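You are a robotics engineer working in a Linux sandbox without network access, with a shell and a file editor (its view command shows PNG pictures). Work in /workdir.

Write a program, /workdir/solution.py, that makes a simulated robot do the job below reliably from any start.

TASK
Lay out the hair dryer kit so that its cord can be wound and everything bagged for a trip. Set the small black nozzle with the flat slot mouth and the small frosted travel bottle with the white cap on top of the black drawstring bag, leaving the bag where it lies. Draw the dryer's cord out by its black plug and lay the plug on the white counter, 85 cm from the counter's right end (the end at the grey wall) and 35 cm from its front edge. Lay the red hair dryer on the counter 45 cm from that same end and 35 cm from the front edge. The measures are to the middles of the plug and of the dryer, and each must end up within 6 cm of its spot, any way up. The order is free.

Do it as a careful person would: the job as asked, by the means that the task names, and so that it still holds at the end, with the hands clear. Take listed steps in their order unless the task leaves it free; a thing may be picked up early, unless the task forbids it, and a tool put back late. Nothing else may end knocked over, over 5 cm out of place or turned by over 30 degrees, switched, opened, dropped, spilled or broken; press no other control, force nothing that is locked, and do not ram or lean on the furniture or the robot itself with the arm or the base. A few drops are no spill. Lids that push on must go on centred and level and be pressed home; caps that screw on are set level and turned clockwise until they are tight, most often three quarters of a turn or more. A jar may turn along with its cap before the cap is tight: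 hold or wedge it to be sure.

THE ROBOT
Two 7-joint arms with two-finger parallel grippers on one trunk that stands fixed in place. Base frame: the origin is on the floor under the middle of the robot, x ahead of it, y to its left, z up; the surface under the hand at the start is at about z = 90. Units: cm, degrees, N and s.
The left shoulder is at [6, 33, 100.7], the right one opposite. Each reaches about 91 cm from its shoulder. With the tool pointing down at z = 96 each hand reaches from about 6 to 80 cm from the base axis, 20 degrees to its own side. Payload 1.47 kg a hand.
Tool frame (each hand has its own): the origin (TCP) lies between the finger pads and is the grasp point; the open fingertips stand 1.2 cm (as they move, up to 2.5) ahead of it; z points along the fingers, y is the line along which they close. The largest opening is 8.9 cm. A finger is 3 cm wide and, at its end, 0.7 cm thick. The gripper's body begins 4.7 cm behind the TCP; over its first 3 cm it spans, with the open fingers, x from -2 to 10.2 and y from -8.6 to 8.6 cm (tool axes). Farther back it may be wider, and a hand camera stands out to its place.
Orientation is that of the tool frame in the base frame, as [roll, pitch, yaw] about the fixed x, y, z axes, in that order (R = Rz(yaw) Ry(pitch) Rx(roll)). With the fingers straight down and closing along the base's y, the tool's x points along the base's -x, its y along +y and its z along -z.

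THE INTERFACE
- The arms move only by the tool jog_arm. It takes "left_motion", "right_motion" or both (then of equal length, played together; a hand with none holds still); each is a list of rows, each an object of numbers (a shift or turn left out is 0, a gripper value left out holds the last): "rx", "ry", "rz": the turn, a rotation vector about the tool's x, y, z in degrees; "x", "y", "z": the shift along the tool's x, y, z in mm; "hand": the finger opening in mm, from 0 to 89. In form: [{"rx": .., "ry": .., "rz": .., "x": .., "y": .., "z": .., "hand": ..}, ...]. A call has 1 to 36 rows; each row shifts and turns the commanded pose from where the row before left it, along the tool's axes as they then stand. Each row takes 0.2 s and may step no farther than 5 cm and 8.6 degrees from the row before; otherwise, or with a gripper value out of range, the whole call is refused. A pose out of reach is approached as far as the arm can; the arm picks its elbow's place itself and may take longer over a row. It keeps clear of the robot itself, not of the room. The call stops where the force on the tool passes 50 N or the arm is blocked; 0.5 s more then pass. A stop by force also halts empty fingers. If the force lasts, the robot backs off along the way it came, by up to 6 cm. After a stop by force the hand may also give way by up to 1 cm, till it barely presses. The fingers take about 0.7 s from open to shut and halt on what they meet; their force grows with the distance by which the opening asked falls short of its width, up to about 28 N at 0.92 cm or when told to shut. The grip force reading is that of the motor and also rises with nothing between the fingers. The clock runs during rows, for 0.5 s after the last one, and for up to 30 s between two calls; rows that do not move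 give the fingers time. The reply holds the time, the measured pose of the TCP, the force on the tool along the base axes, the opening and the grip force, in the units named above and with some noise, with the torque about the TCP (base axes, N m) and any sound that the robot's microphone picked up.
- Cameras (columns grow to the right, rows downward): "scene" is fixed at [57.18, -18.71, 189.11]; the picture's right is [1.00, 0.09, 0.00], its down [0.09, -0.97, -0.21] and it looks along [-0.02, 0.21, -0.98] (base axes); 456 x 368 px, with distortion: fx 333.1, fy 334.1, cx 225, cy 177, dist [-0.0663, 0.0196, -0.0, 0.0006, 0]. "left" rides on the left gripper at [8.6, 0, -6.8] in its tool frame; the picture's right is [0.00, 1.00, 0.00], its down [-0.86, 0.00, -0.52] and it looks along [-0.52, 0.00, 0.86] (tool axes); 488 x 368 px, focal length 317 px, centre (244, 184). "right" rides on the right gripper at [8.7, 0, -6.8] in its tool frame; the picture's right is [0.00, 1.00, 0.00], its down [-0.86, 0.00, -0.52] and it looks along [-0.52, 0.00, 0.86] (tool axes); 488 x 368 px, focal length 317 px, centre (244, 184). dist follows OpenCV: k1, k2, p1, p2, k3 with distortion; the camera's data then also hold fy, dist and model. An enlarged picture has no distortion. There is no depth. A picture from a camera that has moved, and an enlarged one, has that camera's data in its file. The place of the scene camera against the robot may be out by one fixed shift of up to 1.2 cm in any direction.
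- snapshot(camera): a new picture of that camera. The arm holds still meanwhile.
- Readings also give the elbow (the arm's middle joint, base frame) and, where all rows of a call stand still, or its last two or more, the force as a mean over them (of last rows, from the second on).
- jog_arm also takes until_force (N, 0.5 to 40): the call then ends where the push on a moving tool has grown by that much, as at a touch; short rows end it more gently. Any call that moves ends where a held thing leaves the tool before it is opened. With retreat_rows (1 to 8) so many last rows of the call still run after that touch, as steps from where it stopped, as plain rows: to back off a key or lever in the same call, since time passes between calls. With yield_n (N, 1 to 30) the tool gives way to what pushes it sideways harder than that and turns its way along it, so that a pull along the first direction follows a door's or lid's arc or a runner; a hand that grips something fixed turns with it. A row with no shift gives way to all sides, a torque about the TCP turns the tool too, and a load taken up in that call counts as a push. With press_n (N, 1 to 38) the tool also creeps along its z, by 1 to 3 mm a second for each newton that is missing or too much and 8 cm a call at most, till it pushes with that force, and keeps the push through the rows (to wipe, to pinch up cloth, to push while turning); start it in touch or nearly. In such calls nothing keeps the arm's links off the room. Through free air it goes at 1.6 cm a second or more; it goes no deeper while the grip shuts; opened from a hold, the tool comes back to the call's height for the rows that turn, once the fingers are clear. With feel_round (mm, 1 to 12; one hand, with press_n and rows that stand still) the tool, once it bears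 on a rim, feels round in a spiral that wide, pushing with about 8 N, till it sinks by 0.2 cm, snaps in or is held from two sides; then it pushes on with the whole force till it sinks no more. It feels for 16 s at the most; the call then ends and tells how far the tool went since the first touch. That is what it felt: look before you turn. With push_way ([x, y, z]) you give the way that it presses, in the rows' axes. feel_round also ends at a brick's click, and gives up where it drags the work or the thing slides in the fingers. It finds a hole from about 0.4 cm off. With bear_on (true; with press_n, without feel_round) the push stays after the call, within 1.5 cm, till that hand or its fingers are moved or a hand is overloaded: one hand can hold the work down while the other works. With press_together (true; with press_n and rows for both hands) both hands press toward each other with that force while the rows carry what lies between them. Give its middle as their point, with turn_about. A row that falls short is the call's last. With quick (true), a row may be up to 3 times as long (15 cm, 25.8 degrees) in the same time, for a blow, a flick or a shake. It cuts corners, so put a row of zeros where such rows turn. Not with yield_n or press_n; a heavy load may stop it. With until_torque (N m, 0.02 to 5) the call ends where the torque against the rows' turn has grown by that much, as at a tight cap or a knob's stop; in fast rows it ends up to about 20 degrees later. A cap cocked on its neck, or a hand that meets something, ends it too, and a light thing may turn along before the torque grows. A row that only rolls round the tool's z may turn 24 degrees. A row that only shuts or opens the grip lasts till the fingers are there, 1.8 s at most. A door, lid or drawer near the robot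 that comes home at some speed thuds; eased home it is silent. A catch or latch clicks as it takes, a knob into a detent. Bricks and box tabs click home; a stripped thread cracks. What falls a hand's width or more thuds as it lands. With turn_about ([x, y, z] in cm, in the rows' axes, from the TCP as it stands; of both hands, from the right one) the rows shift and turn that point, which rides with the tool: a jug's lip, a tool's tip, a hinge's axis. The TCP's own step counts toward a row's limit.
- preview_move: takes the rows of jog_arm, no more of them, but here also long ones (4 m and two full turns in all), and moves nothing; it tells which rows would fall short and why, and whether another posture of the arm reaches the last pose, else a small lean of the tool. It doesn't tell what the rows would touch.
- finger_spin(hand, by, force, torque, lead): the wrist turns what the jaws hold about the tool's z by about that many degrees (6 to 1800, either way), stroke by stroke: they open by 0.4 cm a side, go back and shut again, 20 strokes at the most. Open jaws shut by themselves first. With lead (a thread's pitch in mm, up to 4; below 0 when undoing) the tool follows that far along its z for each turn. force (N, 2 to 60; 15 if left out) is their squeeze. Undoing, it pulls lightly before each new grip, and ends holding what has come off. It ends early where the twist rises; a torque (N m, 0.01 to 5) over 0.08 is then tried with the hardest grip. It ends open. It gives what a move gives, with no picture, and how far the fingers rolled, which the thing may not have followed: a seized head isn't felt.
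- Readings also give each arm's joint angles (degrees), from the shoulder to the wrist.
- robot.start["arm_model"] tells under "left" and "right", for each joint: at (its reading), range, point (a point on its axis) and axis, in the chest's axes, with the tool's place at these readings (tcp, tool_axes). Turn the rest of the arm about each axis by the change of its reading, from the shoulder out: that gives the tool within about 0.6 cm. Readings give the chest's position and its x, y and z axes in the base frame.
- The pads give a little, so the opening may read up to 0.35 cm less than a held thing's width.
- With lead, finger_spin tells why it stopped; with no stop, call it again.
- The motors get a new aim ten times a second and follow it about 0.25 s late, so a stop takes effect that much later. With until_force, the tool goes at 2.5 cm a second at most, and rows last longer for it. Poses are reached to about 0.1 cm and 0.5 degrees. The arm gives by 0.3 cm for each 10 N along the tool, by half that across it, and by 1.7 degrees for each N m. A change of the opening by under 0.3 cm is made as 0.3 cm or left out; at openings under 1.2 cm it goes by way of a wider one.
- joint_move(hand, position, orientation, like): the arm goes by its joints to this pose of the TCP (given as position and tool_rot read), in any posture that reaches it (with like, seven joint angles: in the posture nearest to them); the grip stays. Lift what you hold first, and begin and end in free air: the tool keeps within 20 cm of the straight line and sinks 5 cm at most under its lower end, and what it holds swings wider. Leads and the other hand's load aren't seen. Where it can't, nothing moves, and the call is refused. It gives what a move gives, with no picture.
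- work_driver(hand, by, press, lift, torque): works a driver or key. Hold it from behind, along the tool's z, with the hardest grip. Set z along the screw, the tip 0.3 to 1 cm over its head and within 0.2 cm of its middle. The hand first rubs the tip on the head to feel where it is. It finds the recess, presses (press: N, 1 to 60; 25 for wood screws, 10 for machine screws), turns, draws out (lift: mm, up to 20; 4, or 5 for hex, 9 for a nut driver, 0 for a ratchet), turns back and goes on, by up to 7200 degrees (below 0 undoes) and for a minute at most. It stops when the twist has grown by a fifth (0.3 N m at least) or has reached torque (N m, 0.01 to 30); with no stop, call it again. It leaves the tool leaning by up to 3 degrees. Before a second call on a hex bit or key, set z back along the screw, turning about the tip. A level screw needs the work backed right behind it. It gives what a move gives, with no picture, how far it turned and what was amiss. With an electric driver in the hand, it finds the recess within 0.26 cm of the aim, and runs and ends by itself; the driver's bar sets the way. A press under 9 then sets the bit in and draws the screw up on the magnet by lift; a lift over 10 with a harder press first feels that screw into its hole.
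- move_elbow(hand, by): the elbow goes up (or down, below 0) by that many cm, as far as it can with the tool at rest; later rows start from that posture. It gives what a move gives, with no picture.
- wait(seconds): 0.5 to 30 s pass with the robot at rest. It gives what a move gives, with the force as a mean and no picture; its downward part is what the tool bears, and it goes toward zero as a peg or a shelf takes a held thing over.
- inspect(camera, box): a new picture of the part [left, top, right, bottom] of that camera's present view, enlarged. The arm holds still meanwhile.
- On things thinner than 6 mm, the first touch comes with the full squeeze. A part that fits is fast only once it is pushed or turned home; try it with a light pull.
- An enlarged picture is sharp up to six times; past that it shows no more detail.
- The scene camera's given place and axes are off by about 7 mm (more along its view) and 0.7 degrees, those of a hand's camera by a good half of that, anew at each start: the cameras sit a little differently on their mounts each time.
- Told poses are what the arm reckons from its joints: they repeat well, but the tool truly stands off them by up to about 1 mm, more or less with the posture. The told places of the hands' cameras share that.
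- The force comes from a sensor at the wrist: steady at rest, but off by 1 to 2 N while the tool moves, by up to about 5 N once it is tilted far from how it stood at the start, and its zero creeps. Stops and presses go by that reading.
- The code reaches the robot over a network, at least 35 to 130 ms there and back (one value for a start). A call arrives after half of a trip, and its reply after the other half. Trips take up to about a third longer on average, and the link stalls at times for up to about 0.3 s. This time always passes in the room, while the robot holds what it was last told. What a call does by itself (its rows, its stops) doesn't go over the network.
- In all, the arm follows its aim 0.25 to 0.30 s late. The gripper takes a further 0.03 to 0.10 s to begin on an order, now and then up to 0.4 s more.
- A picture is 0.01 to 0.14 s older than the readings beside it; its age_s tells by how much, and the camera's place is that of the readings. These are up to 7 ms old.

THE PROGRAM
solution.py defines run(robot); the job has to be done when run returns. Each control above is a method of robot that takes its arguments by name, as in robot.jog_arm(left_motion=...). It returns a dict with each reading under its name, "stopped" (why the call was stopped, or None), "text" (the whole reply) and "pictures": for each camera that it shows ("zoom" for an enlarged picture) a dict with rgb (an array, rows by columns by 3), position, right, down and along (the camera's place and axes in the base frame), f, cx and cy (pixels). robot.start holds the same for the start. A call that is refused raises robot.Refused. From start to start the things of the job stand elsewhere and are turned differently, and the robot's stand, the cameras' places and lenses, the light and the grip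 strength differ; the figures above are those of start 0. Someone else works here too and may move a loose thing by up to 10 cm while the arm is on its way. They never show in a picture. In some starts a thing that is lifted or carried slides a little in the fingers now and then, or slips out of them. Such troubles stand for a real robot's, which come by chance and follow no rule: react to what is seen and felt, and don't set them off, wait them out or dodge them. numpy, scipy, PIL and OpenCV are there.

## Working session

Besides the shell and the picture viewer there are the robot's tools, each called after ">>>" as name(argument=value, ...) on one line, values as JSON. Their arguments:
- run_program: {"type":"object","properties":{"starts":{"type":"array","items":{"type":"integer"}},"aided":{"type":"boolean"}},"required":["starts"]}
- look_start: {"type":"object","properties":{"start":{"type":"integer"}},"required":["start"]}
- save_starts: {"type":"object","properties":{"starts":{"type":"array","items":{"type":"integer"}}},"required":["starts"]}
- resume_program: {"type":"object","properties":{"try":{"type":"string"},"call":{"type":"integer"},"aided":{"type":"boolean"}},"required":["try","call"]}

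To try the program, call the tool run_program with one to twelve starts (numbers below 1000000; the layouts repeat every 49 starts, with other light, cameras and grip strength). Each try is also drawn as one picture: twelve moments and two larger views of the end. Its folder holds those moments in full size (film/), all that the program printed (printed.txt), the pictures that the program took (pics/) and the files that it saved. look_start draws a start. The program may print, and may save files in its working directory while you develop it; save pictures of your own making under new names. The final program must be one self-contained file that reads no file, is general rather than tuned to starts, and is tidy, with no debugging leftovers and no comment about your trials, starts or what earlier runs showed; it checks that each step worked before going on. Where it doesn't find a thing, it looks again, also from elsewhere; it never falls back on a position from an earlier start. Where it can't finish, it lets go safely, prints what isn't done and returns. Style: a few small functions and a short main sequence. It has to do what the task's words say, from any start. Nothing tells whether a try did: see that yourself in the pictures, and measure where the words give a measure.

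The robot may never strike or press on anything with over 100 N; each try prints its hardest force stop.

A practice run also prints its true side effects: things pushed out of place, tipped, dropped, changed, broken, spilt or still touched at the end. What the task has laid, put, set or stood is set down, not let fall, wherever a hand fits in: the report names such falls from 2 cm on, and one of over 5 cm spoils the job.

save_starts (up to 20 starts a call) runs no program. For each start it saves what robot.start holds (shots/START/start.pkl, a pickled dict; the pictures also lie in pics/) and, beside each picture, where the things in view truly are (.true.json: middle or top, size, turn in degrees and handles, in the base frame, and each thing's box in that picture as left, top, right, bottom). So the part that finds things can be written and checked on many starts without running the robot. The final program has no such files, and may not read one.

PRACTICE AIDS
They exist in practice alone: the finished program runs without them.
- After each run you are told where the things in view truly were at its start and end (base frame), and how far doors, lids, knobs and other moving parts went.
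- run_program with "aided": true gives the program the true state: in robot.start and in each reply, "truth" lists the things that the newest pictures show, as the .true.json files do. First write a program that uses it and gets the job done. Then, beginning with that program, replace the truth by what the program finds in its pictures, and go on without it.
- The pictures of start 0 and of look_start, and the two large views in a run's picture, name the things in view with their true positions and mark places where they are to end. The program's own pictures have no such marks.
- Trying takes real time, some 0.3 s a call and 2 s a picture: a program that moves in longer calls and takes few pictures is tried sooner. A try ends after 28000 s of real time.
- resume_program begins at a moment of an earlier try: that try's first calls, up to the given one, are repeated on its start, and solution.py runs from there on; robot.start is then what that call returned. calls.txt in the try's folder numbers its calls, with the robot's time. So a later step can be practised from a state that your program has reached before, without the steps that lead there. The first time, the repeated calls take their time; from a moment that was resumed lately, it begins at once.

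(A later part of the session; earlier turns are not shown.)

```bash
cd /workdir && cat dev/build.sh && cat dev/p1_shapes.py | cut -c1-220 && cat dev/p2_see.py
```

```text
cd /workdir; cat dev/p1_shapes.py dev/p2_see.py dev/p3_move.py dev/p4_task.py > solution.py
if [ "$1" = log ]; then cat dev/p9_log.py >> solution.py; fi
if [ -n "$2" ]; then cat "$2" >> solution.py; fi
python3 -c "import ast;ast.parse(open('solution.py').read())"
"""Lay out a hair dryer kit: bottle and nozzle onto the bag, dryer and plug onto their spots.

Units are cm and degrees, in the robot's base frame. All seeing is done with the hand cameras.
"""
from collections import namedtuple
from itertools import product

import cv2
import numpy as np
from scipy.ndimage import gaussian_filter
from scipy.spatial.transform import Rotation

TOP = 90.0    # height of the counter
CELL = 0.15   # grid step of the views from above


def unit(angle):
    return np.array([np.cos(np.radians(angle)), np.sin(np.radians(angle))])


def bearing(vector):
    return np.degrees(np.arctan2(vector[1], vector[0]))


def wrap(angle):
    return (angle + 180) % 360 - 180


def turned(points, angle):
    """The points (2-D or 3-D) turned about the vertical."""
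    size = np.shape(points)[-1]
    return points @ Rotation.from_euler("z", angle, degrees=True).as_matrix()[:size, :size].T


# ---------------------------------------------------------------- the things

# One way that a thing can lie and show. Its origin is under its middle; the fingers close along its y.
#   rings: cross-sections of its solids      period: turn after which it looks the same (0 if round)
#   grip: where the TCP goes                 width: what the fingers then hold
#   look: matched by its "dark" or its "faint" outline, or by the faint rim of its "top"
#   level: height of what is matched         sure: least match that is believed
Shape = namedtuple("Shape", "thing rings period grip width look level sure")
Place = namedtuple("Place", "shape xy heading score")   # score: the match over shape.sure


def solid(sections, pitch=0, yaw=0, shift=(0, 0, 0)):
    """Oval rings (height, half depth, half width) on an upright axis, then tipped and shifted."""
    c, s = unit(np.arange(0, 360, 15))
    rings = np.array([np.c_[a * c, b * s, np.full_like(c, z)] for z, a, b in sections])
    return rings @ Rotation.from_euler("yz", [pitch, yaw], degrees=True).as_matrix().T + shift


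def dryer_shape(side):
    barrel = [(-7.5, 0.9), (-7, 1.8), (-5.5, 2.9), (-3, 3.35), (-1, 3.35), (1, 2.8), (3, 2.3), (5, 2.05), (8.3, 1.7)]
    handle = [(-3.5, 1.5, 1.6), (0, 1.5, 1.6), (5, 1.4, 1.4), (5.5, 0.9, 0.9)]
    rings = [solid([(z, r, r) for z, r in barrel], 90, 100 * side, (-4.7, -1.7 * side, 3.3)),
             solid(handle, 98, 0, (2.1, -3.6 * side, 2.5))]
    return Shape("dryer", rings, 360, (2.1, -3.6 * side, 3.4), 3.5, "dark", 3.0, 0.32)


BOTTLE = [(z, r, r) for z, r in [(0, 2.05), (6.6, 2.05), (8, 1.5), (8.6, 1.85), (10.4, 1.85)]]
NOZZLE = [(0.6, 2.3, 2.3), (1.4, 2.3, 2.3), (5.5, 0.8, 3.2), (5.7, 0.45, 3)]
PLUG = [(-2, 0.9, 1.6), (-1.4, 0.9, 1.6), (-1.2, 0.8, 1.25), (1.2, 0.7, 1), (1.5, 0.6, 0.6), (3.3, 0.45, 0.45)]
SHAPES = {
    "bottle": [Shape("bottle", [solid(BOTTLE)], 0, (-0.2, 0, 7), 4.15, "top", 10.4, 0.33),
               Shape("bottle", [solid(BOTTLE, 90, 0, (-5.2, 0, 2.05))], 360, (-1, 0, 3.3), 4.15, "faint", 2.05, 0.33)],
    "nozzle": [Shape("nozzle", [solid(NOZZLE)], 180, (0, 0, 4.5), 6.35, "dark", 3.0, 0.55),
               Shape("nozzle", [solid(NOZZLE)], 180, (0, 0, 4.5), 6.35, "top", 5.7, 0.58)],
    "dryer": [dryer_shape(1), dryer_shape(-1)],
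    "plug": [Shape("plug", [solid(PLUG, 90, 0, (0.45, 0, 0.9))], 360, (-0.6, 0, 2.8), 3.35, "dark", 0.9, 0.64)],
}


def radius(shape):
    return max(np.hypot(rings[..., 0], rings[..., 1]).max() for rings in shape.rings)


def in_room(place, points):
    """Points of a thing's own frame in the base frame."""
    return turned(np.asarray(points, float), place.heading) + (*place.xy, TOP)


# ---------------------------------------------------------------- seeing

def slope(image, blur):
    """Gradient per cm of a view from above, as complex numbers."""
    smooth = cv2.GaussianBlur(image.astype(np.float32), (0, 0), blur / CELL)
    return (np.gradient(smooth, axis=0) + 1j * np.gradient(smooth, axis=1)) / CELL


def disc(width):
    return cv2.getStructuringElement(cv2.MORPH_ELLIPSE, (int(width / CELL) | 1,) * 2)


def correlate(image, kernel):
    """Real part of the correlation, wherever the kernel lies inside the image."""
    pair = [np.dstack([a.real, a.imag]).astype(np.float32) for a in (image, kernel)]
    return cv2.matchTemplate(*pair, cv2.TM_CCORR)


class View:
    """A hand camera's picture, with the bare counter scaled to white and the fingers left out."""

    def __init__(self, picture):
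        self.eye = np.array(picture["position"])
        self.axes = np.array([picture["right"], picture["down"], picture["along"]])
        self.f, self.middle = picture["f"], np.array([picture["cx"], picture["cy"]])
        rgb = picture["rgb"].astype(np.float32)
        rows, columns = np.indices(rgb.shape[:2])
        self.free = (rows < 225) | (abs(columns - self.middle[0]) < 95)
        grey = rgb.mean(axis=2)
        low, high = np.percentile(grey[self.free], [70, 95])
        self.rgb = rgb / rgb[self.free & (grey >= low) & (grey <= high)].mean(axis=0)

    def from_above(self, centre, level, cells):
        """The picture laid on a level plane (rows along x, columns along y), and what of it is seen."""
        steps = np.arange(-cells, cells + 1) * CELL
        points = np.stack(np.broadcast_arrays(centre[0] + steps[:, None], centre[1] + steps, TOP + level), axis=2)
        local = (points - self.eye) @ self.axes.T
        pixels = (self.middle + self.f * local[..., :2] / np.maximum(local[..., 2:], 1)).astype(np.float32)
        smooth = cv2.GaussianBlur(self.rgb, (0, 0), 0.4 * CELL * self.f / (self.eye[2] - TOP - level))
        image = cv2.remap(smooth, pixels, None, cv2.INTER_LINEAR, borderMode=cv2.BORDER_REPLICATE)
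        seen = cv2.remap(self.free.astype(np.uint8), pixels, None, cv2.INTER_NEAREST)
        return image, cv2.erode(seen, np.ones((5, 5))) > 0

    def outline(self, place, cells):
        """How the thing would show in from_above: a filled mask."""
        mask = np.zeros((2 * cells + 1,) * 2, np.uint8)
        for rings in place.shape.rings:
            rays = in_room(place, rings) - self.eye
            flat = self.eye[:2] + rays[..., :2] * (TOP + place.shape.level - self.eye[2]) / rays[..., 2:]
            corners = np.rint(((flat - place.xy) / CELL + cells)[..., ::-1] * 16).astype(np.int32)
            for part in corners[-1:] if place.shape.look == "top" else np.hstack([corners[:-1], corners[1:]]):
                cv2.fillConvexPoly(mask, cv2.convexHull(np.ascontiguousarray(part)), 1, shift=4)
        return mask.astype(np.float32)


def mount_error(grey, view, tips):
    """How far a hand camera sits off its given place, in its own axes, judged by the two open fingertips."""
    mask = cv2.fillConvexPoly(np.zeros((60, 80), np.uint8), np.array([(31, 10), (49, 10), (55, 14), (68, 59), (0, 59)]), 1)
    rim = slope(mask, 0.15)[:45]
    factors, misses = [], []
    for flip, tip in zip((1, -1), (tips - view.eye) @ view.axes.T):
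        edges = -slope(np.log(grey[200:330, ::flip][:, 20:170] + 0.1), 0.15)
        scores = correlate(edges / np.hypot(abs(edges), 0.3), rim / abs(rim).sum())
        row, column = np.unravel_index(scores.argmax(), scores.shape)
        ray = ((np.arange(grey.shape[1])[::flip][column + 60], row + 210) - view.middle) / view.f
        factors.append(np.c_[np.eye(2), -ray])
        misses.append(tip[:2] - ray * tip[2])
    error, residue = np.linalg.lstsq(np.vstack(factors), np.hstack(misses), rcond=None)[:2]
    return error if np.linalg.norm(error) < 1.8 and residue[0] < 0.03 else np.zeros(3)


def colour_fit(image, thing):
    """How well each cell's colour suits the thing, from 0 to 1."""
    dark = np.clip((0.7 - image[..., 1]) / 0.2, 0, 1)
    red = np.clip((image[..., 0] - 1.3 * image[..., 1] - 0.02) / 0.06, 0, 1)
    pale = np.clip((image[..., 1] - 0.25) / 0.2, 0, 1)
    return {"bottle": pale, "dryer": np.maximum(red, 0.7 * dark)}.get(thing, dark * (1 - red))


def edge_field(image, seen, shape):
    """Edge directions, at most 1 long: towards the dark, or doubled, so unsigned, for faint edges."""
    if shape.look == "dark":
        edges = -slope(np.log(image[..., 1] + 0.1), 0.13)
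        return seen * edges / np.hypot(abs(edges), 0.6)
    edges = slope(np.log(image + 0.15), 0.11)
    shading = gaussian_filter(edges / np.maximum(10 * abs(edges), 1), (0.6 / CELL, 0.6 / CELL, 0))
    edges = ((edges - shading) ** 2).mean(axis=2)
    edges /= abs(edges) + 4 * np.median(abs(edges[seen])) + 1e-4
    if shape.thing == "bottle":   # a loop of cord must not pass for its cap
        cords = cv2.morphologyEx(image[..., 1], cv2.MORPH_BLACKHAT, disc(1.8)) > 0.42
        edges *= cv2.dilate(cords.astype(np.uint8), disc(0.9)) == 0
    return seen * edges


def score_maps(view, shape, centre, reach, headings):
    """For each heading, how well all places round centre match: in colour, and in outline on all four sides."""
    size = int((radius(shape) + 2) / CELL)
    image, seen = view.from_above(centre, shape.level, int(reach / CELL) + size)
    colour = colour_fit(image, shape.thing)
    if (colour * seen > 0.8).sum() * CELL ** 2 < 4:
        return
    edges = edge_field(image, seen, shape)
    for heading in headings:
        mask = view.outline(Place(shape, centre, heading, 0), size)
        rim = slope(mask, 0.13)
        scores = correlate(colour, mask / mask.sum()) ** 2 / shape.sure
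        for facing in np.radians(heading + np.arange(0, 360, 90)):
            side = rim ** (1 if shape.look == "dark" else 2) * np.maximum(0, np.cos(np.angle(rim) - facing)) ** 2
            scores *= np.maximum(correlate(edges, side / abs(side).sum()), 0.03) ** 0.25
        yield heading, scores


def peaks(view, shape, centre, reach, headings):
    """The two best places for each heading, within reach of centre."""
    for heading, scores in score_maps(view, shape, centre, reach, headings):
        for rank in range(2):
            score, (column, row) = cv2.minMaxLoc(scores)[1::2]
            yield Place(shape, centre + (np.array([row, column]) - len(scores) // 2) * CELL, heading, score)
            cv2.circle(scores, (column, row), int(3 / CELL), 0, -1)


def locate(view, thing, centre, reach):
    """The likeliest places of a thing within reach of centre, the best first."""
    count = round(reach / 8)
    steps = (2 * np.arange(count) + 1 - count) * reach / count
    rough = [place for shape in SHAPES[thing] for offset in product(steps, steps)
             for place in peaks(view, shape, centre + offset, reach / count, range(0, shape.period or 1, 12))]
    found = []
    while rough and len(found) < 5:
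        best = max(rough, key=lambda p: p.score)
        rough = [p for p in rough if p.shape is not best.shape or np.linalg.norm(p.xy - best.xy) > 2]
        fine = peaks(view, best.shape, best.xy, 1.2, best.heading + np.arange(-9, 10, 3))
        found.append(max(fine, key=lambda p: p.score, default=best))
    return sorted(found, key=lambda p: -p.score)


def find_corner(views, centre):
    """The counter's front right corner and its turn: the long straight edges on which the views agree."""
    cells = int(32 / CELL)
    fields = []
    for view in views:
        image, seen = view.from_above(centre, 0, cells)
        edges = (slope(np.log(image + 0.1), 0.2) ** 2).mean(axis=2)
        fields.append(seen * edges / (abs(edges) + 0.02))
    best = (0, None, None)
    for angle in np.arange(-12, 12.1, 0.5):
        straighten = cv2.getRotationMatrix2D((cells, cells), -angle, 1)
        across = [cv2.warpAffine((f * np.exp(-2j * np.radians(angle))).real, straighten, f.shape) for f in fields]
        front = np.min([np.maximum(a, 0).sum(axis=1) for a in across], axis=0) * CELL
        end = np.min([np.maximum(-a, 0).sum(axis=0) for a in across], axis=0) * CELL
        front, end = (cv2.GaussianBlur(p, (0, 0), 2).ravel() for p in (front, end))
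        if min(front.max(), end.max()) > 10 and front.max() + end.max() > best[0]:
            offset = (np.array([front.argmax(), end.argmax()]) - cells) * CELL
            best = (front.max() + end.max(), centre + turned(offset, angle), angle)
    return best[1:]


def find_bag(view, centre):
    """The outline of the largest broad black patch, if any, and whether all of it is in the picture."""
    cells = int(36 / CELL)
    image, seen = view.from_above(centre, 0.5, cells)
    black = (seen & (image.max(axis=2) < 0.3)).astype(np.uint8)
    for operation, size in (cv2.MORPH_OPEN, 2), (cv2.MORPH_CLOSE, 6), (cv2.MORPH_OPEN, 8):   # cords, holes, small things
        black = cv2.morphologyEx(black, operation, disc(size), borderValue=0)
    contours = cv2.findContours(black, cv2.RETR_EXTERNAL, cv2.CHAIN_APPROX_NONE)[0]
    contour = max(contours, key=cv2.contourArea, default=None)
    if contour is None or cv2.contourArea(contour) * CELL ** 2 < 120:
        return None, False
    cut = cv2.erode(seen.astype(np.uint8), np.ones((5, 5)))[contour[:, 0, 1], contour[:, 0, 0]] == 0
    outline = centre + (cv2.convexHull(contour)[:, 0, ::-1] - cells) * CELL
    return outline.astype(np.float32), cut.mean() < 0.03 and cv2.contourArea(contour) * CELL ** 2 > 250


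def middle_of(outline):
    moments = cv2.moments(outline)
    return np.array([moments["m10"], moments["m01"]]) / moments["m00"]


def depth_inside(outline, xy):
    return cv2.pointPolygonTest(outline, tuple(map(float, xy)), True)
```

```bash
cd /workdir && cat dev/p3_move.py dev/p4_task.py dev/p9_log.py dev/brief.py
```

```text
# ---------------------------------------------------------------- moving

OPEN = 8.9       # widest opening
FINGERTIPS = [(1.5, -4.92, 1.2), (1.5, 4.92, 1.2)]   # their corners next to the camera, in the open tool's frame
SAFE_Z = 115.0   # the hand swings freely above this height
Pose = namedtuple("Pose", "position azimuth tilt")


def tool_axes(azimuth, tilt):
    """Fingers down but tilted towards the azimuth, closing level, with the camera on the upper side."""
    return Rotation.from_euler("xyz", [180, -tilt, azimuth], degrees=True).as_matrix()


def backed(pose, distance):
    """The pose drawn back along the fingers."""
    return pose._replace(position=pose.position - distance * tool_axes(*pose[1:])[:, 2])


def raised(pose, height):
    return pose._replace(position=pose.position + (0, 0, height))


class Arm:
    def __init__(self, robot, side):
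        self.robot, self.side = robot, side
        self.sign = 1 if side == "left" else -1
        self.shoulder = np.array([6, 33 * self.sign, 100.7])
        self.parked = False
        self.read(robot.start)
        self.first_view = View(robot.start["pictures"][side])
        self.first_tips = self.position + self.rotation.apply(FINGERTIPS)
        self.brightest = self.first_view.rgb.max(axis=2)   # over all pictures: only the fingers stay dark

    def read(self, reply):
        """Take in a reply; true if the call ran to its end."""
        self.position = np.array(reply[self.side + "_position"], float)
        self.rotation = Rotation.from_euler("xyz", reply[self.side + "_tool_rot"], degrees=True)
        self.opening = reply[self.side + "_opening"]
        return not reply["stopped"]

    def jog(self, rows, **options):
        self.parked = False
        return all(self.read(self.robot.jog_arm(**{self.side + "_motion": rows[i:i + 36]}, **options))
                   for i in range(0, len(rows), 36))

    def line(self, position, rotation, step, **options):
        turn = (self.rotation.inv() * rotation).as_rotvec(degrees=True)
        shift = position - self.position
        count = int(max(np.linalg.norm(shift) / step, np.linalg.norm(turn) / min(2 * step + 1, 8))) + 1
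        rows = []
        for i in range(count):
            axes = self.rotation * Rotation.from_rotvec(turn * i / count, degrees=True)
            values = np.r_[turn, 10 * axes.inv().apply(shift)] / count
            rows.append(dict(zip(("rx", "ry", "rz", "x", "y", "z"), values.tolist())))
        return self.jog(rows, **options)

    def move(self, pose, step=3.0, **options):
        """Go straight to the pose, by step cm a row; false if something stopped the hand."""
        return self.line(pose.position, Rotation.from_matrix(tool_axes(*pose[1:])), step, **options)

    def shift(self, by, step=2.0, **options):
        return self.line(self.position + by, self.rotation, step, **options)

    def grip(self, opening):
        self.jog([{"hand": 10 * min(opening, OPEN)}] * 2)

    def holds(self, width):
        return abs(self.opening - width) < 0.8

    def travel(self, pose):
        """Take the empty hand up, over in a plain elbow-up posture, and down to the pose."""
        if self.position[2] < SAFE_Z - 1:
            self.shift((0, 0, SAFE_Z - self.position[2]), 3.0)
        if self.opening < OPEN - 0.3:
            self.grip(OPEN)
        over = raised(pose, max(0, SAFE_Z - pose.position[2]))
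        way = bearing(pose.position - self.shoulder)
        posture = [-self.sign * way, -10, 0, 110, 0, 95 - pose.tilt, self.sign * wrap(pose.azimuth - way)]
        self.parked = False
        try:
            self.read(self.robot.joint_move(hand=self.side, position=over.position.tolist(),
                                            orientation=[180.0, -float(pose.tilt), float(wrap(pose.azimuth))],
                                            like=[float(angle) for angle in posture]))
        except self.robot.Refused:
            self.move(over)
        if np.linalg.norm(self.position - pose.position) > 0.5:
            self.move(pose)

    def look(self):
        view = View(self.robot.snapshot(camera=self.side)["pictures"][self.side])
        if self.opening > OPEN - 0.15:
            self.brightest = np.maximum(self.brightest, view.rgb.max(axis=2))
        view.eye += mount_error(self.brightest, self.first_view, self.first_tips) @ view.axes
        return view

    def lookout(self, aim, height):
        """The pose in which the camera looks at aim from about that height, as nearly from above as it can."""
        way, distance = bearing(aim - self.shoulder[:2]), np.linalg.norm(aim - self.shoulder[:2])
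        out = np.clip(distance, 36, 92 - 0.6 * height)
        tilt = 31 + np.degrees(np.arctan2(distance - out, height))
        eye = np.r_[self.shoulder[:2] + out * unit(way), TOP + height]
        return Pose(eye - tool_axes(way, tilt) @ (8.6, 0, -6.8), way, tilt)

    def park(self):
        if not self.parked:
            self.travel(self.lookout(self.shoulder[:2] + (20, 4 * self.sign), 44))
            self.parked = True

    def strain(self, pose):
        """How ill a pose suits the arm: a little for a twisted wrist, much at the ends of its reach."""
        fingers = tool_axes(*pose[1:])[:, 2]
        wrist = pose.position - 24.7 * fingers - self.shoulder
        along = wrist @ fingers
        span = np.hypot(np.linalg.norm(wrist - along * fingers) - 7.6, along)
        twist = abs(wrap(pose.azimuth - bearing(pose.position - self.shoulder)))
        return 3 * max(0, span - 61) + max(0, 21 - span) + (twist / 70) ** 2 + max(0, twist - 140)


def clearance(pose, opening, points):
    """The gap between the gripper, at that opening, and the nearest of the points."""
    x, y, z = ((points - pose.position) @ tool_axes(*pose[1:])).T
    half_width = opening / 2 + np.interp(z, [-4.7, -1.5, 2.5], [4.2, 1.5, 0.7])
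    fingers = np.max([abs(x) - 1.5, abs(y) - half_width, z - 2.5], axis=0)
    body = np.max([-2 - x, x - 10.2, abs(y) - 8.6, z + 4.7], axis=0)
    return np.minimum(fingers, body).min(initial=99)


# ---------------------------------------------------------------- the job

ORDER = ("bottle", "nozzle", "dryer", "plug")   # the cord sweeps the counter, and the dryer shoves the plug
SPOTS = {"dryer": (35, 45), "plug": (35, 85)}   # from the counter's front edge and from its right end
LIFT = 2.5   # loads are carried this low, so that one that slips comes to no harm
LET_GO = {"bottle": 0.2, "nozzle": 0.55, "dryer": -0.3, "plug": -0.4}   # cloth that is pressed slides away

# A way to hold a thing: the hand's azimuth is the thing's heading plus twist.
Hold = namedtuple("Hold", "arm tilt twist")


def hand_pose(hold, place):
    return Pose(in_room(place, place.shape.grip), place.heading + hold.twist, hold.tilt)


def apart(one, other):
    return np.linalg.norm(one.xy - other.xy)


class Job:
    def __init__(self, robot):
        self.robot = robot
        self.left, self.right = Arm(robot, "left"), Arm(robot, "right")
        self.corner = self.turn = self.bag = None
        self.places = {}   # where each thing was last seen or put
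        self.misses = []   # sightings from which nothing could be lifted
        self.handled = False

    # ---- finding

    def clear_for(self, arm):
        (self.right if arm is self.left else self.left).park()

    def look_at(self, aim, height=44):
        arm = self.left if aim[1] > -6 else self.right
        self.clear_for(arm)
        arm.travel(arm.lookout(np.array(aim, float), height))
        return arm.look()

    def on_counter(self, from_front, from_end):
        return self.corner + turned(np.array([from_front, from_end], float), self.turn)

    def sweep(self, first):
        """Aims for the camera that cover the work area twice over, the nearest to first coming first."""
        aims = [self.on_counter(*spot) for spot in product((14, 32, 50), (26, 48, 70, 92))]
        return sorted(aims, key=lambda aim: np.linalg.norm(aim - first))

    def survey_counter(self):
        """Find the counter's corner and turn from two pictures that agree; true if that worked."""
        views = [self.look_at((26, -37))]
        for aim in (38, -31), (20, -24), (50, -38):
            views.append(self.look_at(aim))
            for other in views[:-1]:
                self.corner, self.turn = find_corner([other, views[-1]], np.array([30.0, -40.0]))
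                if self.corner is not None:
                    return True
        return False

    def survey_bag(self):
        """Get the bag's present outline from a picture that shows all of it; true if that worked."""
        known = [] if self.bag is None else [middle_of(self.bag)]
        for aim in known + self.sweep(self.on_counter(50, 70)):
            for attempt in range(2):
                outline, whole = find_bag(self.look_at(aim - (4, 0), 48), aim)
                if whole:
                    self.bag = outline
                    return True
                if outline is None:
                    break
                aim = middle_of(outline)
        return False

    def possible(self, place):
        """True if the place is on the counter, not taken by another thing, and has not failed twice."""
        others = [other for thing, other in self.places.items() if thing != place.shape.thing]
        return (turned(place.xy - self.corner, -self.turn).min() > 0
                and all(apart(place, other) > 3 for other in others)
                and sum(apart(place, miss) < 2 for miss in self.misses) < 2)

    def sight(self, view, thing, centre, reach=11, least=1.0):
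        """Where the view shows the thing, or None. Where it is known to be, a poorer match will do."""
        known = self.places.get(thing)
        for place in filter(self.possible, locate(view, thing, centre, reach)):
            if place.score >= (0.7 if known and apart(place, known) < 1.5 else least):
                return place
        return None

    def look_closely(self, thing, xy):
        for offset in (0, 0), (-3, 6):
            place = self.sight(self.look_at(xy + offset, 32), thing, xy)
            if place:
                self.places[thing] = place
                return place
        return None

    def find(self, thing):
        """Look where the thing last was, then all over the counter. A far sighting is checked from close by."""
        near = self.on_counter(24, 50 if thing in SPOTS else 76)
        if thing in self.places:
            near = self.places[thing].xy
            if self.look_closely(thing, near):
                return self.places[thing]
            del self.places[thing]
        for aim in self.sweep(near):
            place = self.sight(self.look_at(aim), thing, aim, 24, 0.9)
            if place and self.look_closely(thing, place.xy):
                return self.places[thing]
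        return None

    # ---- planning

    def obstacles(self, thing):
        """Points all over the other things that stand up from the counter."""
        points = [in_room(place, np.linspace(rings[:-1], rings[1:], 4).reshape(-1, 3)[::2])
                  for name, place in self.places.items() if name not in (thing, "plug") for rings in place.shape.rings]
        return np.vstack(points + [np.zeros((1, 3))])

    def in_place(self, place):
        thing = place.shape.thing
        if thing in SPOTS:
            return np.linalg.norm(place.xy - self.on_counter(*SPOTS[thing])) < 3.2
        return depth_inside(self.bag, place.xy) > 3.2

    def spot_on_bag(self, place):
        """The bottle goes behind the bag's middle and the nozzle before it, clear of the edges and each other."""
        wish = middle_of(self.bag) + turned(np.array([2.2 if place.shape.thing == "bottle" else -4.3, 1.0]), self.turn)
        points, room = self.obstacles(place.shape.thing)[:, :2], radius(place.shape) + 1.2

        def cost(xy):
            gaps = depth_inside(self.bag, xy), np.linalg.norm(points - xy, axis=1).min()
            return np.linalg.norm(xy - wish) + 5 * sum(max(0, room - gap) for gap in gaps)
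        return min((wish + offset for offset in product(np.arange(-10, 10.1, 0.5), repeat=2)), key=cost)

    def goals(self, place):
        """The places to which the thing may go. Dryer and plug turn so that the cord is left slack."""
        thing = place.shape.thing
        if thing not in SPOTS:
            spot = self.spot_on_bag(place)
            return [place._replace(xy=spot, heading=place.heading + turn) for turn in range(-170, 171, 10)]
        heading, most = (105, 45) if thing == "dryer" else (-28, 120)
        turn = np.clip(wrap(self.turn + heading - place.heading), -most, most)
        return [place._replace(xy=self.on_counter(*SPOTS[thing]), heading=place.heading + turn)]

    def plan(self, place):
        """The hold and the goal that best suit the arm's reach and keep the gripper off the other things."""
        shape, goals, points = place.shape, self.goals(place), self.obstacles(place.shape.thing)

        def cost(hold, where, opening):
            pose = hand_pose(hold, where)
            return hold.arm.strain(pose) + 4 * max(0, 1.5 - clearance(pose, opening, points))

        options = []
        tilts = (0, 15) if shape.thing in SPOTS else (35, 45)
        twists = [0] if shape.thing == "dryer" else range(0, 360, 180 if shape.period else 15)
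        for hold in map(Hold._make, product((self.left, self.right), tilts, twists)):
            start = cost(hold, place, shape.width + 2.5) + hold.tilt / 15
            end, index = min((cost(hold, goal, shape.width + 1.4) + abs(goal.heading - place.heading) / 200, i)
                             for i, goal in enumerate(goals))
            options.append((start + end, hold, goals[index]))
        return min(options, key=lambda option: option[0])[1:]

    def route(self, hold, place, goal):
        """The stations of a low carry: round what is in the way. The plug goes past its spot, as the cord pulls back."""
        if place.shape.thing == "plug":
            return [goal._replace(xy=goal.xy + turned(np.array([-3.5, 16.0]), self.turn)), goal]
        points = self.obstacles(place.shape.thing)

        def cost(via):
            stations = np.array([[*p.xy, p.heading] for p in (place, via, goal)])
            total = apart(place, via) + apart(via, goal) + np.linalg.norm(via.xy - (place.xy + goal.xy) / 2) / 20
            for *xy, heading in np.linspace(stations[:-1], stations[1:], 12).reshape(-1, 3):
                pose = raised(hand_pose(hold, Place(place.shape, xy, heading, 0)), LIFT)
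                gaps = (clearance(pose, place.shape.width, points),
                        np.linalg.norm(points[:, :2] - xy, axis=1).min() - radius(place.shape))
                total += 3 * sum(max(0, 2 - gap) for gap in gaps) + hold.arm.strain(pose) / 3
            return total
        offsets = product(range(-15, 16, 5), repeat=2)
        return [min((goal._replace(xy=(place.xy + goal.xy) / 2 + offset) for offset in offsets), key=cost), goal]

    # ---- handling

    def close_in(self, hold, place):
        """Bring the open hand up to the thing, looking at each stage; gives its place, or None if it has moved."""
        thing, period = place.shape.thing, place.shape.period or 1
        far, near = (16, 11) if thing == "dryer" else (13, 6.5)
        self.clear_for(hold.arm)
        for go, distance in (hold.arm.travel, far), (hold.arm.move, near):
            go(backed(hand_pose(hold, place), distance))
            seen = self.sight(hold.arm.look(), thing, place.xy)
            if seen is None:
                return None
            self.places[thing] = seen
            change = (seen.heading - place.heading + period / 2) % period - period / 2
            if seen.shape.grip != place.shape.grip or apart(seen, place) > 1.5 or abs(change) > 20:
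                return None
            place = seen._replace(heading=place.heading + change)
        return place

    def pick(self, hold, place):
        """Close on the thing and lift it; true if the fingers then hold something of its width."""
        arm, pose, width = hold.arm, hand_pose(hold, place), place.shape.width
        arm.grip(width + (1.9 if place.shape.thing == "plug" else 3.0))
        arm.move(backed(pose, 5.5), 2.0)
        arm.move(pose, 1.0, until_force=5)
        if np.linalg.norm(arm.position - pose.position) > 0.7:
            return False
        arm.grip(0)
        return arm.holds(width) and arm.move(raised(pose, LIFT), 1.0) and arm.holds(width)

    def carry(self, hold, place, goal):
        """Take the thing along its route for as long as it stays in the fingers, and note how far it got."""
        for station in self.route(hold, place, goal):
            if not (hold.arm.move(raised(hand_pose(hold, station), LIFT), 2.0) and hold.arm.holds(place.shape.width)):
                break
        self.places[place.shape.thing] = goal._replace(xy=goal.xy + (hold.arm.position - hand_pose(hold, goal).position)[:2])

    def set_down(self, arm, shape):
        """Lower what the hand holds till it rests, let go and draw back. One force stop may be a mere jolt."""
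        if arm.holds(shape.width):
            self.robot.wait(seconds=1)
            for attempt in range(3):
                drop = arm.position[2] - (TOP + shape.grip[2] + LET_GO[shape.thing])
                if drop < 0.1 or arm.shift((0, 0, -drop), 0.4, until_force=6 if shape.thing == "dryer" else 3):
                    break
        if arm.opening < shape.width + 1.4:
            arm.grip(shape.width + 1.4)
        arm.shift(arm.rotation.apply((0, 0, -9)), 1.5)

    def transfer(self, place):
        """One go at taking a thing from its place to its goal; true if it was lifted."""
        hold, goal = self.plan(place)
        place = self.close_in(hold, place)
        if place is None:
            return False
        try:
            lifted = self.pick(hold, place)
            if lifted:
                self.carry(hold, place, goal)
            return lifted
        finally:
            self.set_down(hold.arm, place.shape)

    def bring(self, thing):
        """Get one thing to its goal. True once it has been seen there."""
        self.misses = []
        for attempt in range(8):
            place = (thing in SPOTS or self.survey_bag()) and self.find(thing)
            if not place or self.in_place(place):
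                return bool(place)
            self.handled = True
            if not self.transfer(place):
                self.misses.append(place)
        return False


def lay_out(job):
    """Go through the things until a round needs no handling; gives those that are not seen in their places."""
    if not job.survey_counter():
        print("The counter's edges were not found.")
        return ORDER
    for obstacle in "dryer", "nozzle":
        job.find(obstacle)
    for round_ in range(4):
        job.handled = False
        undone = [thing for thing in ORDER if not job.bring(thing)]
        if not job.handled:
            break
    return undone


def run(robot):
    job = Job(robot)
    try:
        undone = lay_out(job)
        job.left.park()
        job.right.park()
    except robot.Refused as refusal:
        print("The robot refused a call:", refusal)
        undone = ORDER
    print("Not seen in place: " + ", ".join(undone) if undone else "The kit is laid out.")


# ======== development logging ========
import json as _json, time as _time
_NAME = {'bottle': 'travel bottle', 'nozzle': 'concentrator nozzle', 'dryer': 'hair dryer', 'plug': 'hair dryer plug'}
_OFF = {'bottle': 0, 'nozzle': -90, 'dryer': -11.5, 'plug': -90}
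_S = {'T': {}, 'last': {}, 't': 0, 'n': 0, 'log': []}
_F = open('log.txt', 'w')
def _p(*a): print(*a, file=_F, flush=True)
def _r(v): return np.round(np.array(v, float), 1).tolist()
class _Spy:
    def __init__(s, robot): s.r = robot; s.start = robot.start; s.Refused = robot.Refused
    def __getattr__(s, name):
        def call(**k):
            try: r = getattr(s.r, name)(**k)
            except s.r.Refused as e:
                _p('!! refused', name, str(e)[:200]); raise
            _S['t'] = r.get('time_s', _S['t']); _S['n'] += 1
            if r['stopped']: _p('!! stop @%d' % _S['n'], r['stopped'][:75], r.get('left_position' if 'left_motion' in k else 'right_position'))
            for line in r['text'].split('\n'):
                if 'sound' in line or 'short' in line or 'reach' in line: _p('!! @%d' % _S['n'], line[:200])
            if name == 'snapshot':
                _S['T'] = {t['name']: t for t in r.get('truth', [])}
                _S['log'].append({'call': _S['n'], 'side': k['camera'], 'eye': list(map(float, r['pictures'][k['camera']]['position'])), 'truth': r.get('truth', [])})
                for th, n in _NAME.items():
                    t = _S['T'].get(n)
                    if t:
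                        o = _S['last'].get(th)
                        if o is None or np.linalg.norm(np.subtract(o['centre'], t['centre'])) > 0.7 or abs(o['tilt'] - t['tilt']) > 5:
                            _p('   true @%d' % _S['n'], th, t['centre'], t['yaw'], t['tilt']); _S['last'][th] = t
            return r
        return call
def _wrap(cls, name, show):
    f = getattr(cls, name)
    def g(self, *a, **k):
        out = f(self, *a, **k); show(self, out, *a, **k); return out
    setattr(cls, name, g)
_locate = locate
def locate(view, thing, centre, reach):
    _S['cands'] = _locate(view, thing, centre, reach); return _S['cands']
def _seen(j, o, view, thing, centre, reach=11, least=1):
    t = _S['T'].get(_NAME[thing]); p = o or (_S['cands'] or [None])[0]
    if p is None: return _p('  see @%d h%d' % (_S['n'], view.eye[2] - 90), thing, 'nothing')
    per = p.shape.period or 1
    err = ' err %.1f dh %d' % (np.linalg.norm(p.xy - t['centre'][:2]), (p.heading - t['yaw'] - _OFF[thing] + per / 2) % per - per / 2) if t else ''
    rest = [q.score for q in _S['cands'] if apart(q, p) > 3]
    _p('  see @%d h%d r%d' % (_S['n'], view.eye[2] - 90, reach), thing, 'OK' if o else 'NO', [s is p.shape for s in SHAPES[thing]].index(True), _r(p.xy), int(p.heading), 'score %.2f' % p.score + err, 'next %.2f' % max(rest + [0]))
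_wrap(Job, 'sight', _seen)
_wrap(Job, 'survey_counter', lambda j, o: _p('counter', _r(j.corner), j.turn))
_wrap(Job, 'survey_bag', lambda j, o: _p('bag', o, o and (_r(middle_of(j.bag)), int(cv2.contourArea(j.bag)))))
_wrap(Job, 'plan', lambda j, o, p: _p('plan', p.shape.thing, o[0].arm.side, 'tilt', o[0].tilt, 'az', int(wrap(p.heading + o[0].twist)), '->', _r(o[1].xy), int(wrap(o[1].heading + o[0].twist)),
      'strain %.1f %.1f' % tuple(o[0].arm.strain(hand_pose(o[0], q)) for q in (p, o[1])), 'clear %.1f %.1f' % tuple(clearance(hand_pose(o[0], q), p.shape.width + w, j.obstacles(p.shape.thing)) for q, w in ((p, 2.5), (o[1], 1.4)))))
_wrap(Job, 'pick', lambda j, o, h, p: _p('pick @%d' % _S['n'], p.shape.thing, o, 'opening', h.arm.opening, _r(h.arm.position)))
def _carried(j, o, h, p, g):
    _p('carry @%d' % _S['n'], h.arm.holds(p.shape.width), 'opening', h.arm.opening, _r(h.arm.position))
    if 'truth' in j.robot.start: h.arm.look()
_wrap(Job, 'carry', _carried)
_grip = Arm.grip
def _g(self, opening):
    if 0.5 < self.opening < opening < OPEN: _p('  release at', _r(self.position), 'from', self.opening)
    return _grip(self, opening)
Arm.grip = _g
_move = Arm.move
def _m(self, pose, *a, **k):
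    ok = _move(self, pose, *a, **k); e = np.linalg.norm(self.position - pose.position)
    ang = np.degrees((self.rotation.inv() * Rotation.from_matrix(tool_axes(*pose[1:]))).magnitude())
    if e > 0.5 or ang > 2: _p('!! short @%d' % _S['n'], self.side, _r(pose.position), int(pose.azimuth), int(pose.tilt), 'by %.1f cm %.1f deg' % (e, ang), k)
    return ok
Arm.move = _m
_me = mount_error
def mount_error(g, v, t):
    e = _me(g, v, t); _S.setdefault('m', {})[round(v.eye[1])] = np.round(e, 2).tolist(); return e
_run = run
def run(robot):
    t0 = _time.process_time()
    try: _run(_Spy(robot))
    finally:
        _json.dump(_S['log'], open('truthlog.json', 'w')); _p('cpu %.0f s' % (_time.process_time() - t0)); _p('mount', _S.get('m'))
import sys,re,glob
for d in sys.argv[1:]:
  for run in sorted(glob.glob('/workdir/runs/%s*'%d)):
    print('\n=====',run.split('/')[-1], open(run+'/calls.txt').read().split('\n')[-2],end=''); low={}; last={}
    for l in open(run+'/log.txt'):
        l=l.rstrip(); w=l.split()
        if w[0]=='see':
            if 'nothing' in l: continue
            m=re.search(r'score ([\d.]+)(?: err ([\d.]+))?',l); sc=float(m.group(1)); er=float(m.group(2) or 0)
            if w[5]=='OK' and w[3]=='r11': low[w[4]]=min(low.get(w[4],9),sc)
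            if w[5]=='OK' and er<(0.9 if w[3]=='r11' else 2.5) or w[5]=='NO' and w[3]=='r24': continue
        if w[0]=='true':
            if int(w[1][1:])>5: print(' '+w[2][0]+''.join(w[3:6])+w[6][:-2]+'/'+w[7],end='')
            continue
        if w[0]=='release': print(' rel'+w[4][:-1],end=''); continue
        if w[0]=='cpu': print('\n cpu',w[1],'lowest',low,end=''); continue
        if w[0] in('plan','mount') or l.startswith('bag True'): continue
        if w[0]=='counter': print(' '+l,end=''); continue
        if w[0] in('pick','carry') and ' True' in l: print((' | ' if w[0]=='pick' else ' ')+w[0][0]+re.search(r'opening ([\d.]+)',l).group(1),end=''); continue
        if 'force on the tool chan' in l: print(' touch'+w[-1][:-1],end=''); continue
        print('\n'+l[:150],end='')
```

```bash
cd /workdir && sh dev/build.sh log && wc -l solution.py && ls runs | tail -5
```

```text
749 solution.py
019_start14
019_start15
019_start17
019_start8
019_start9
```

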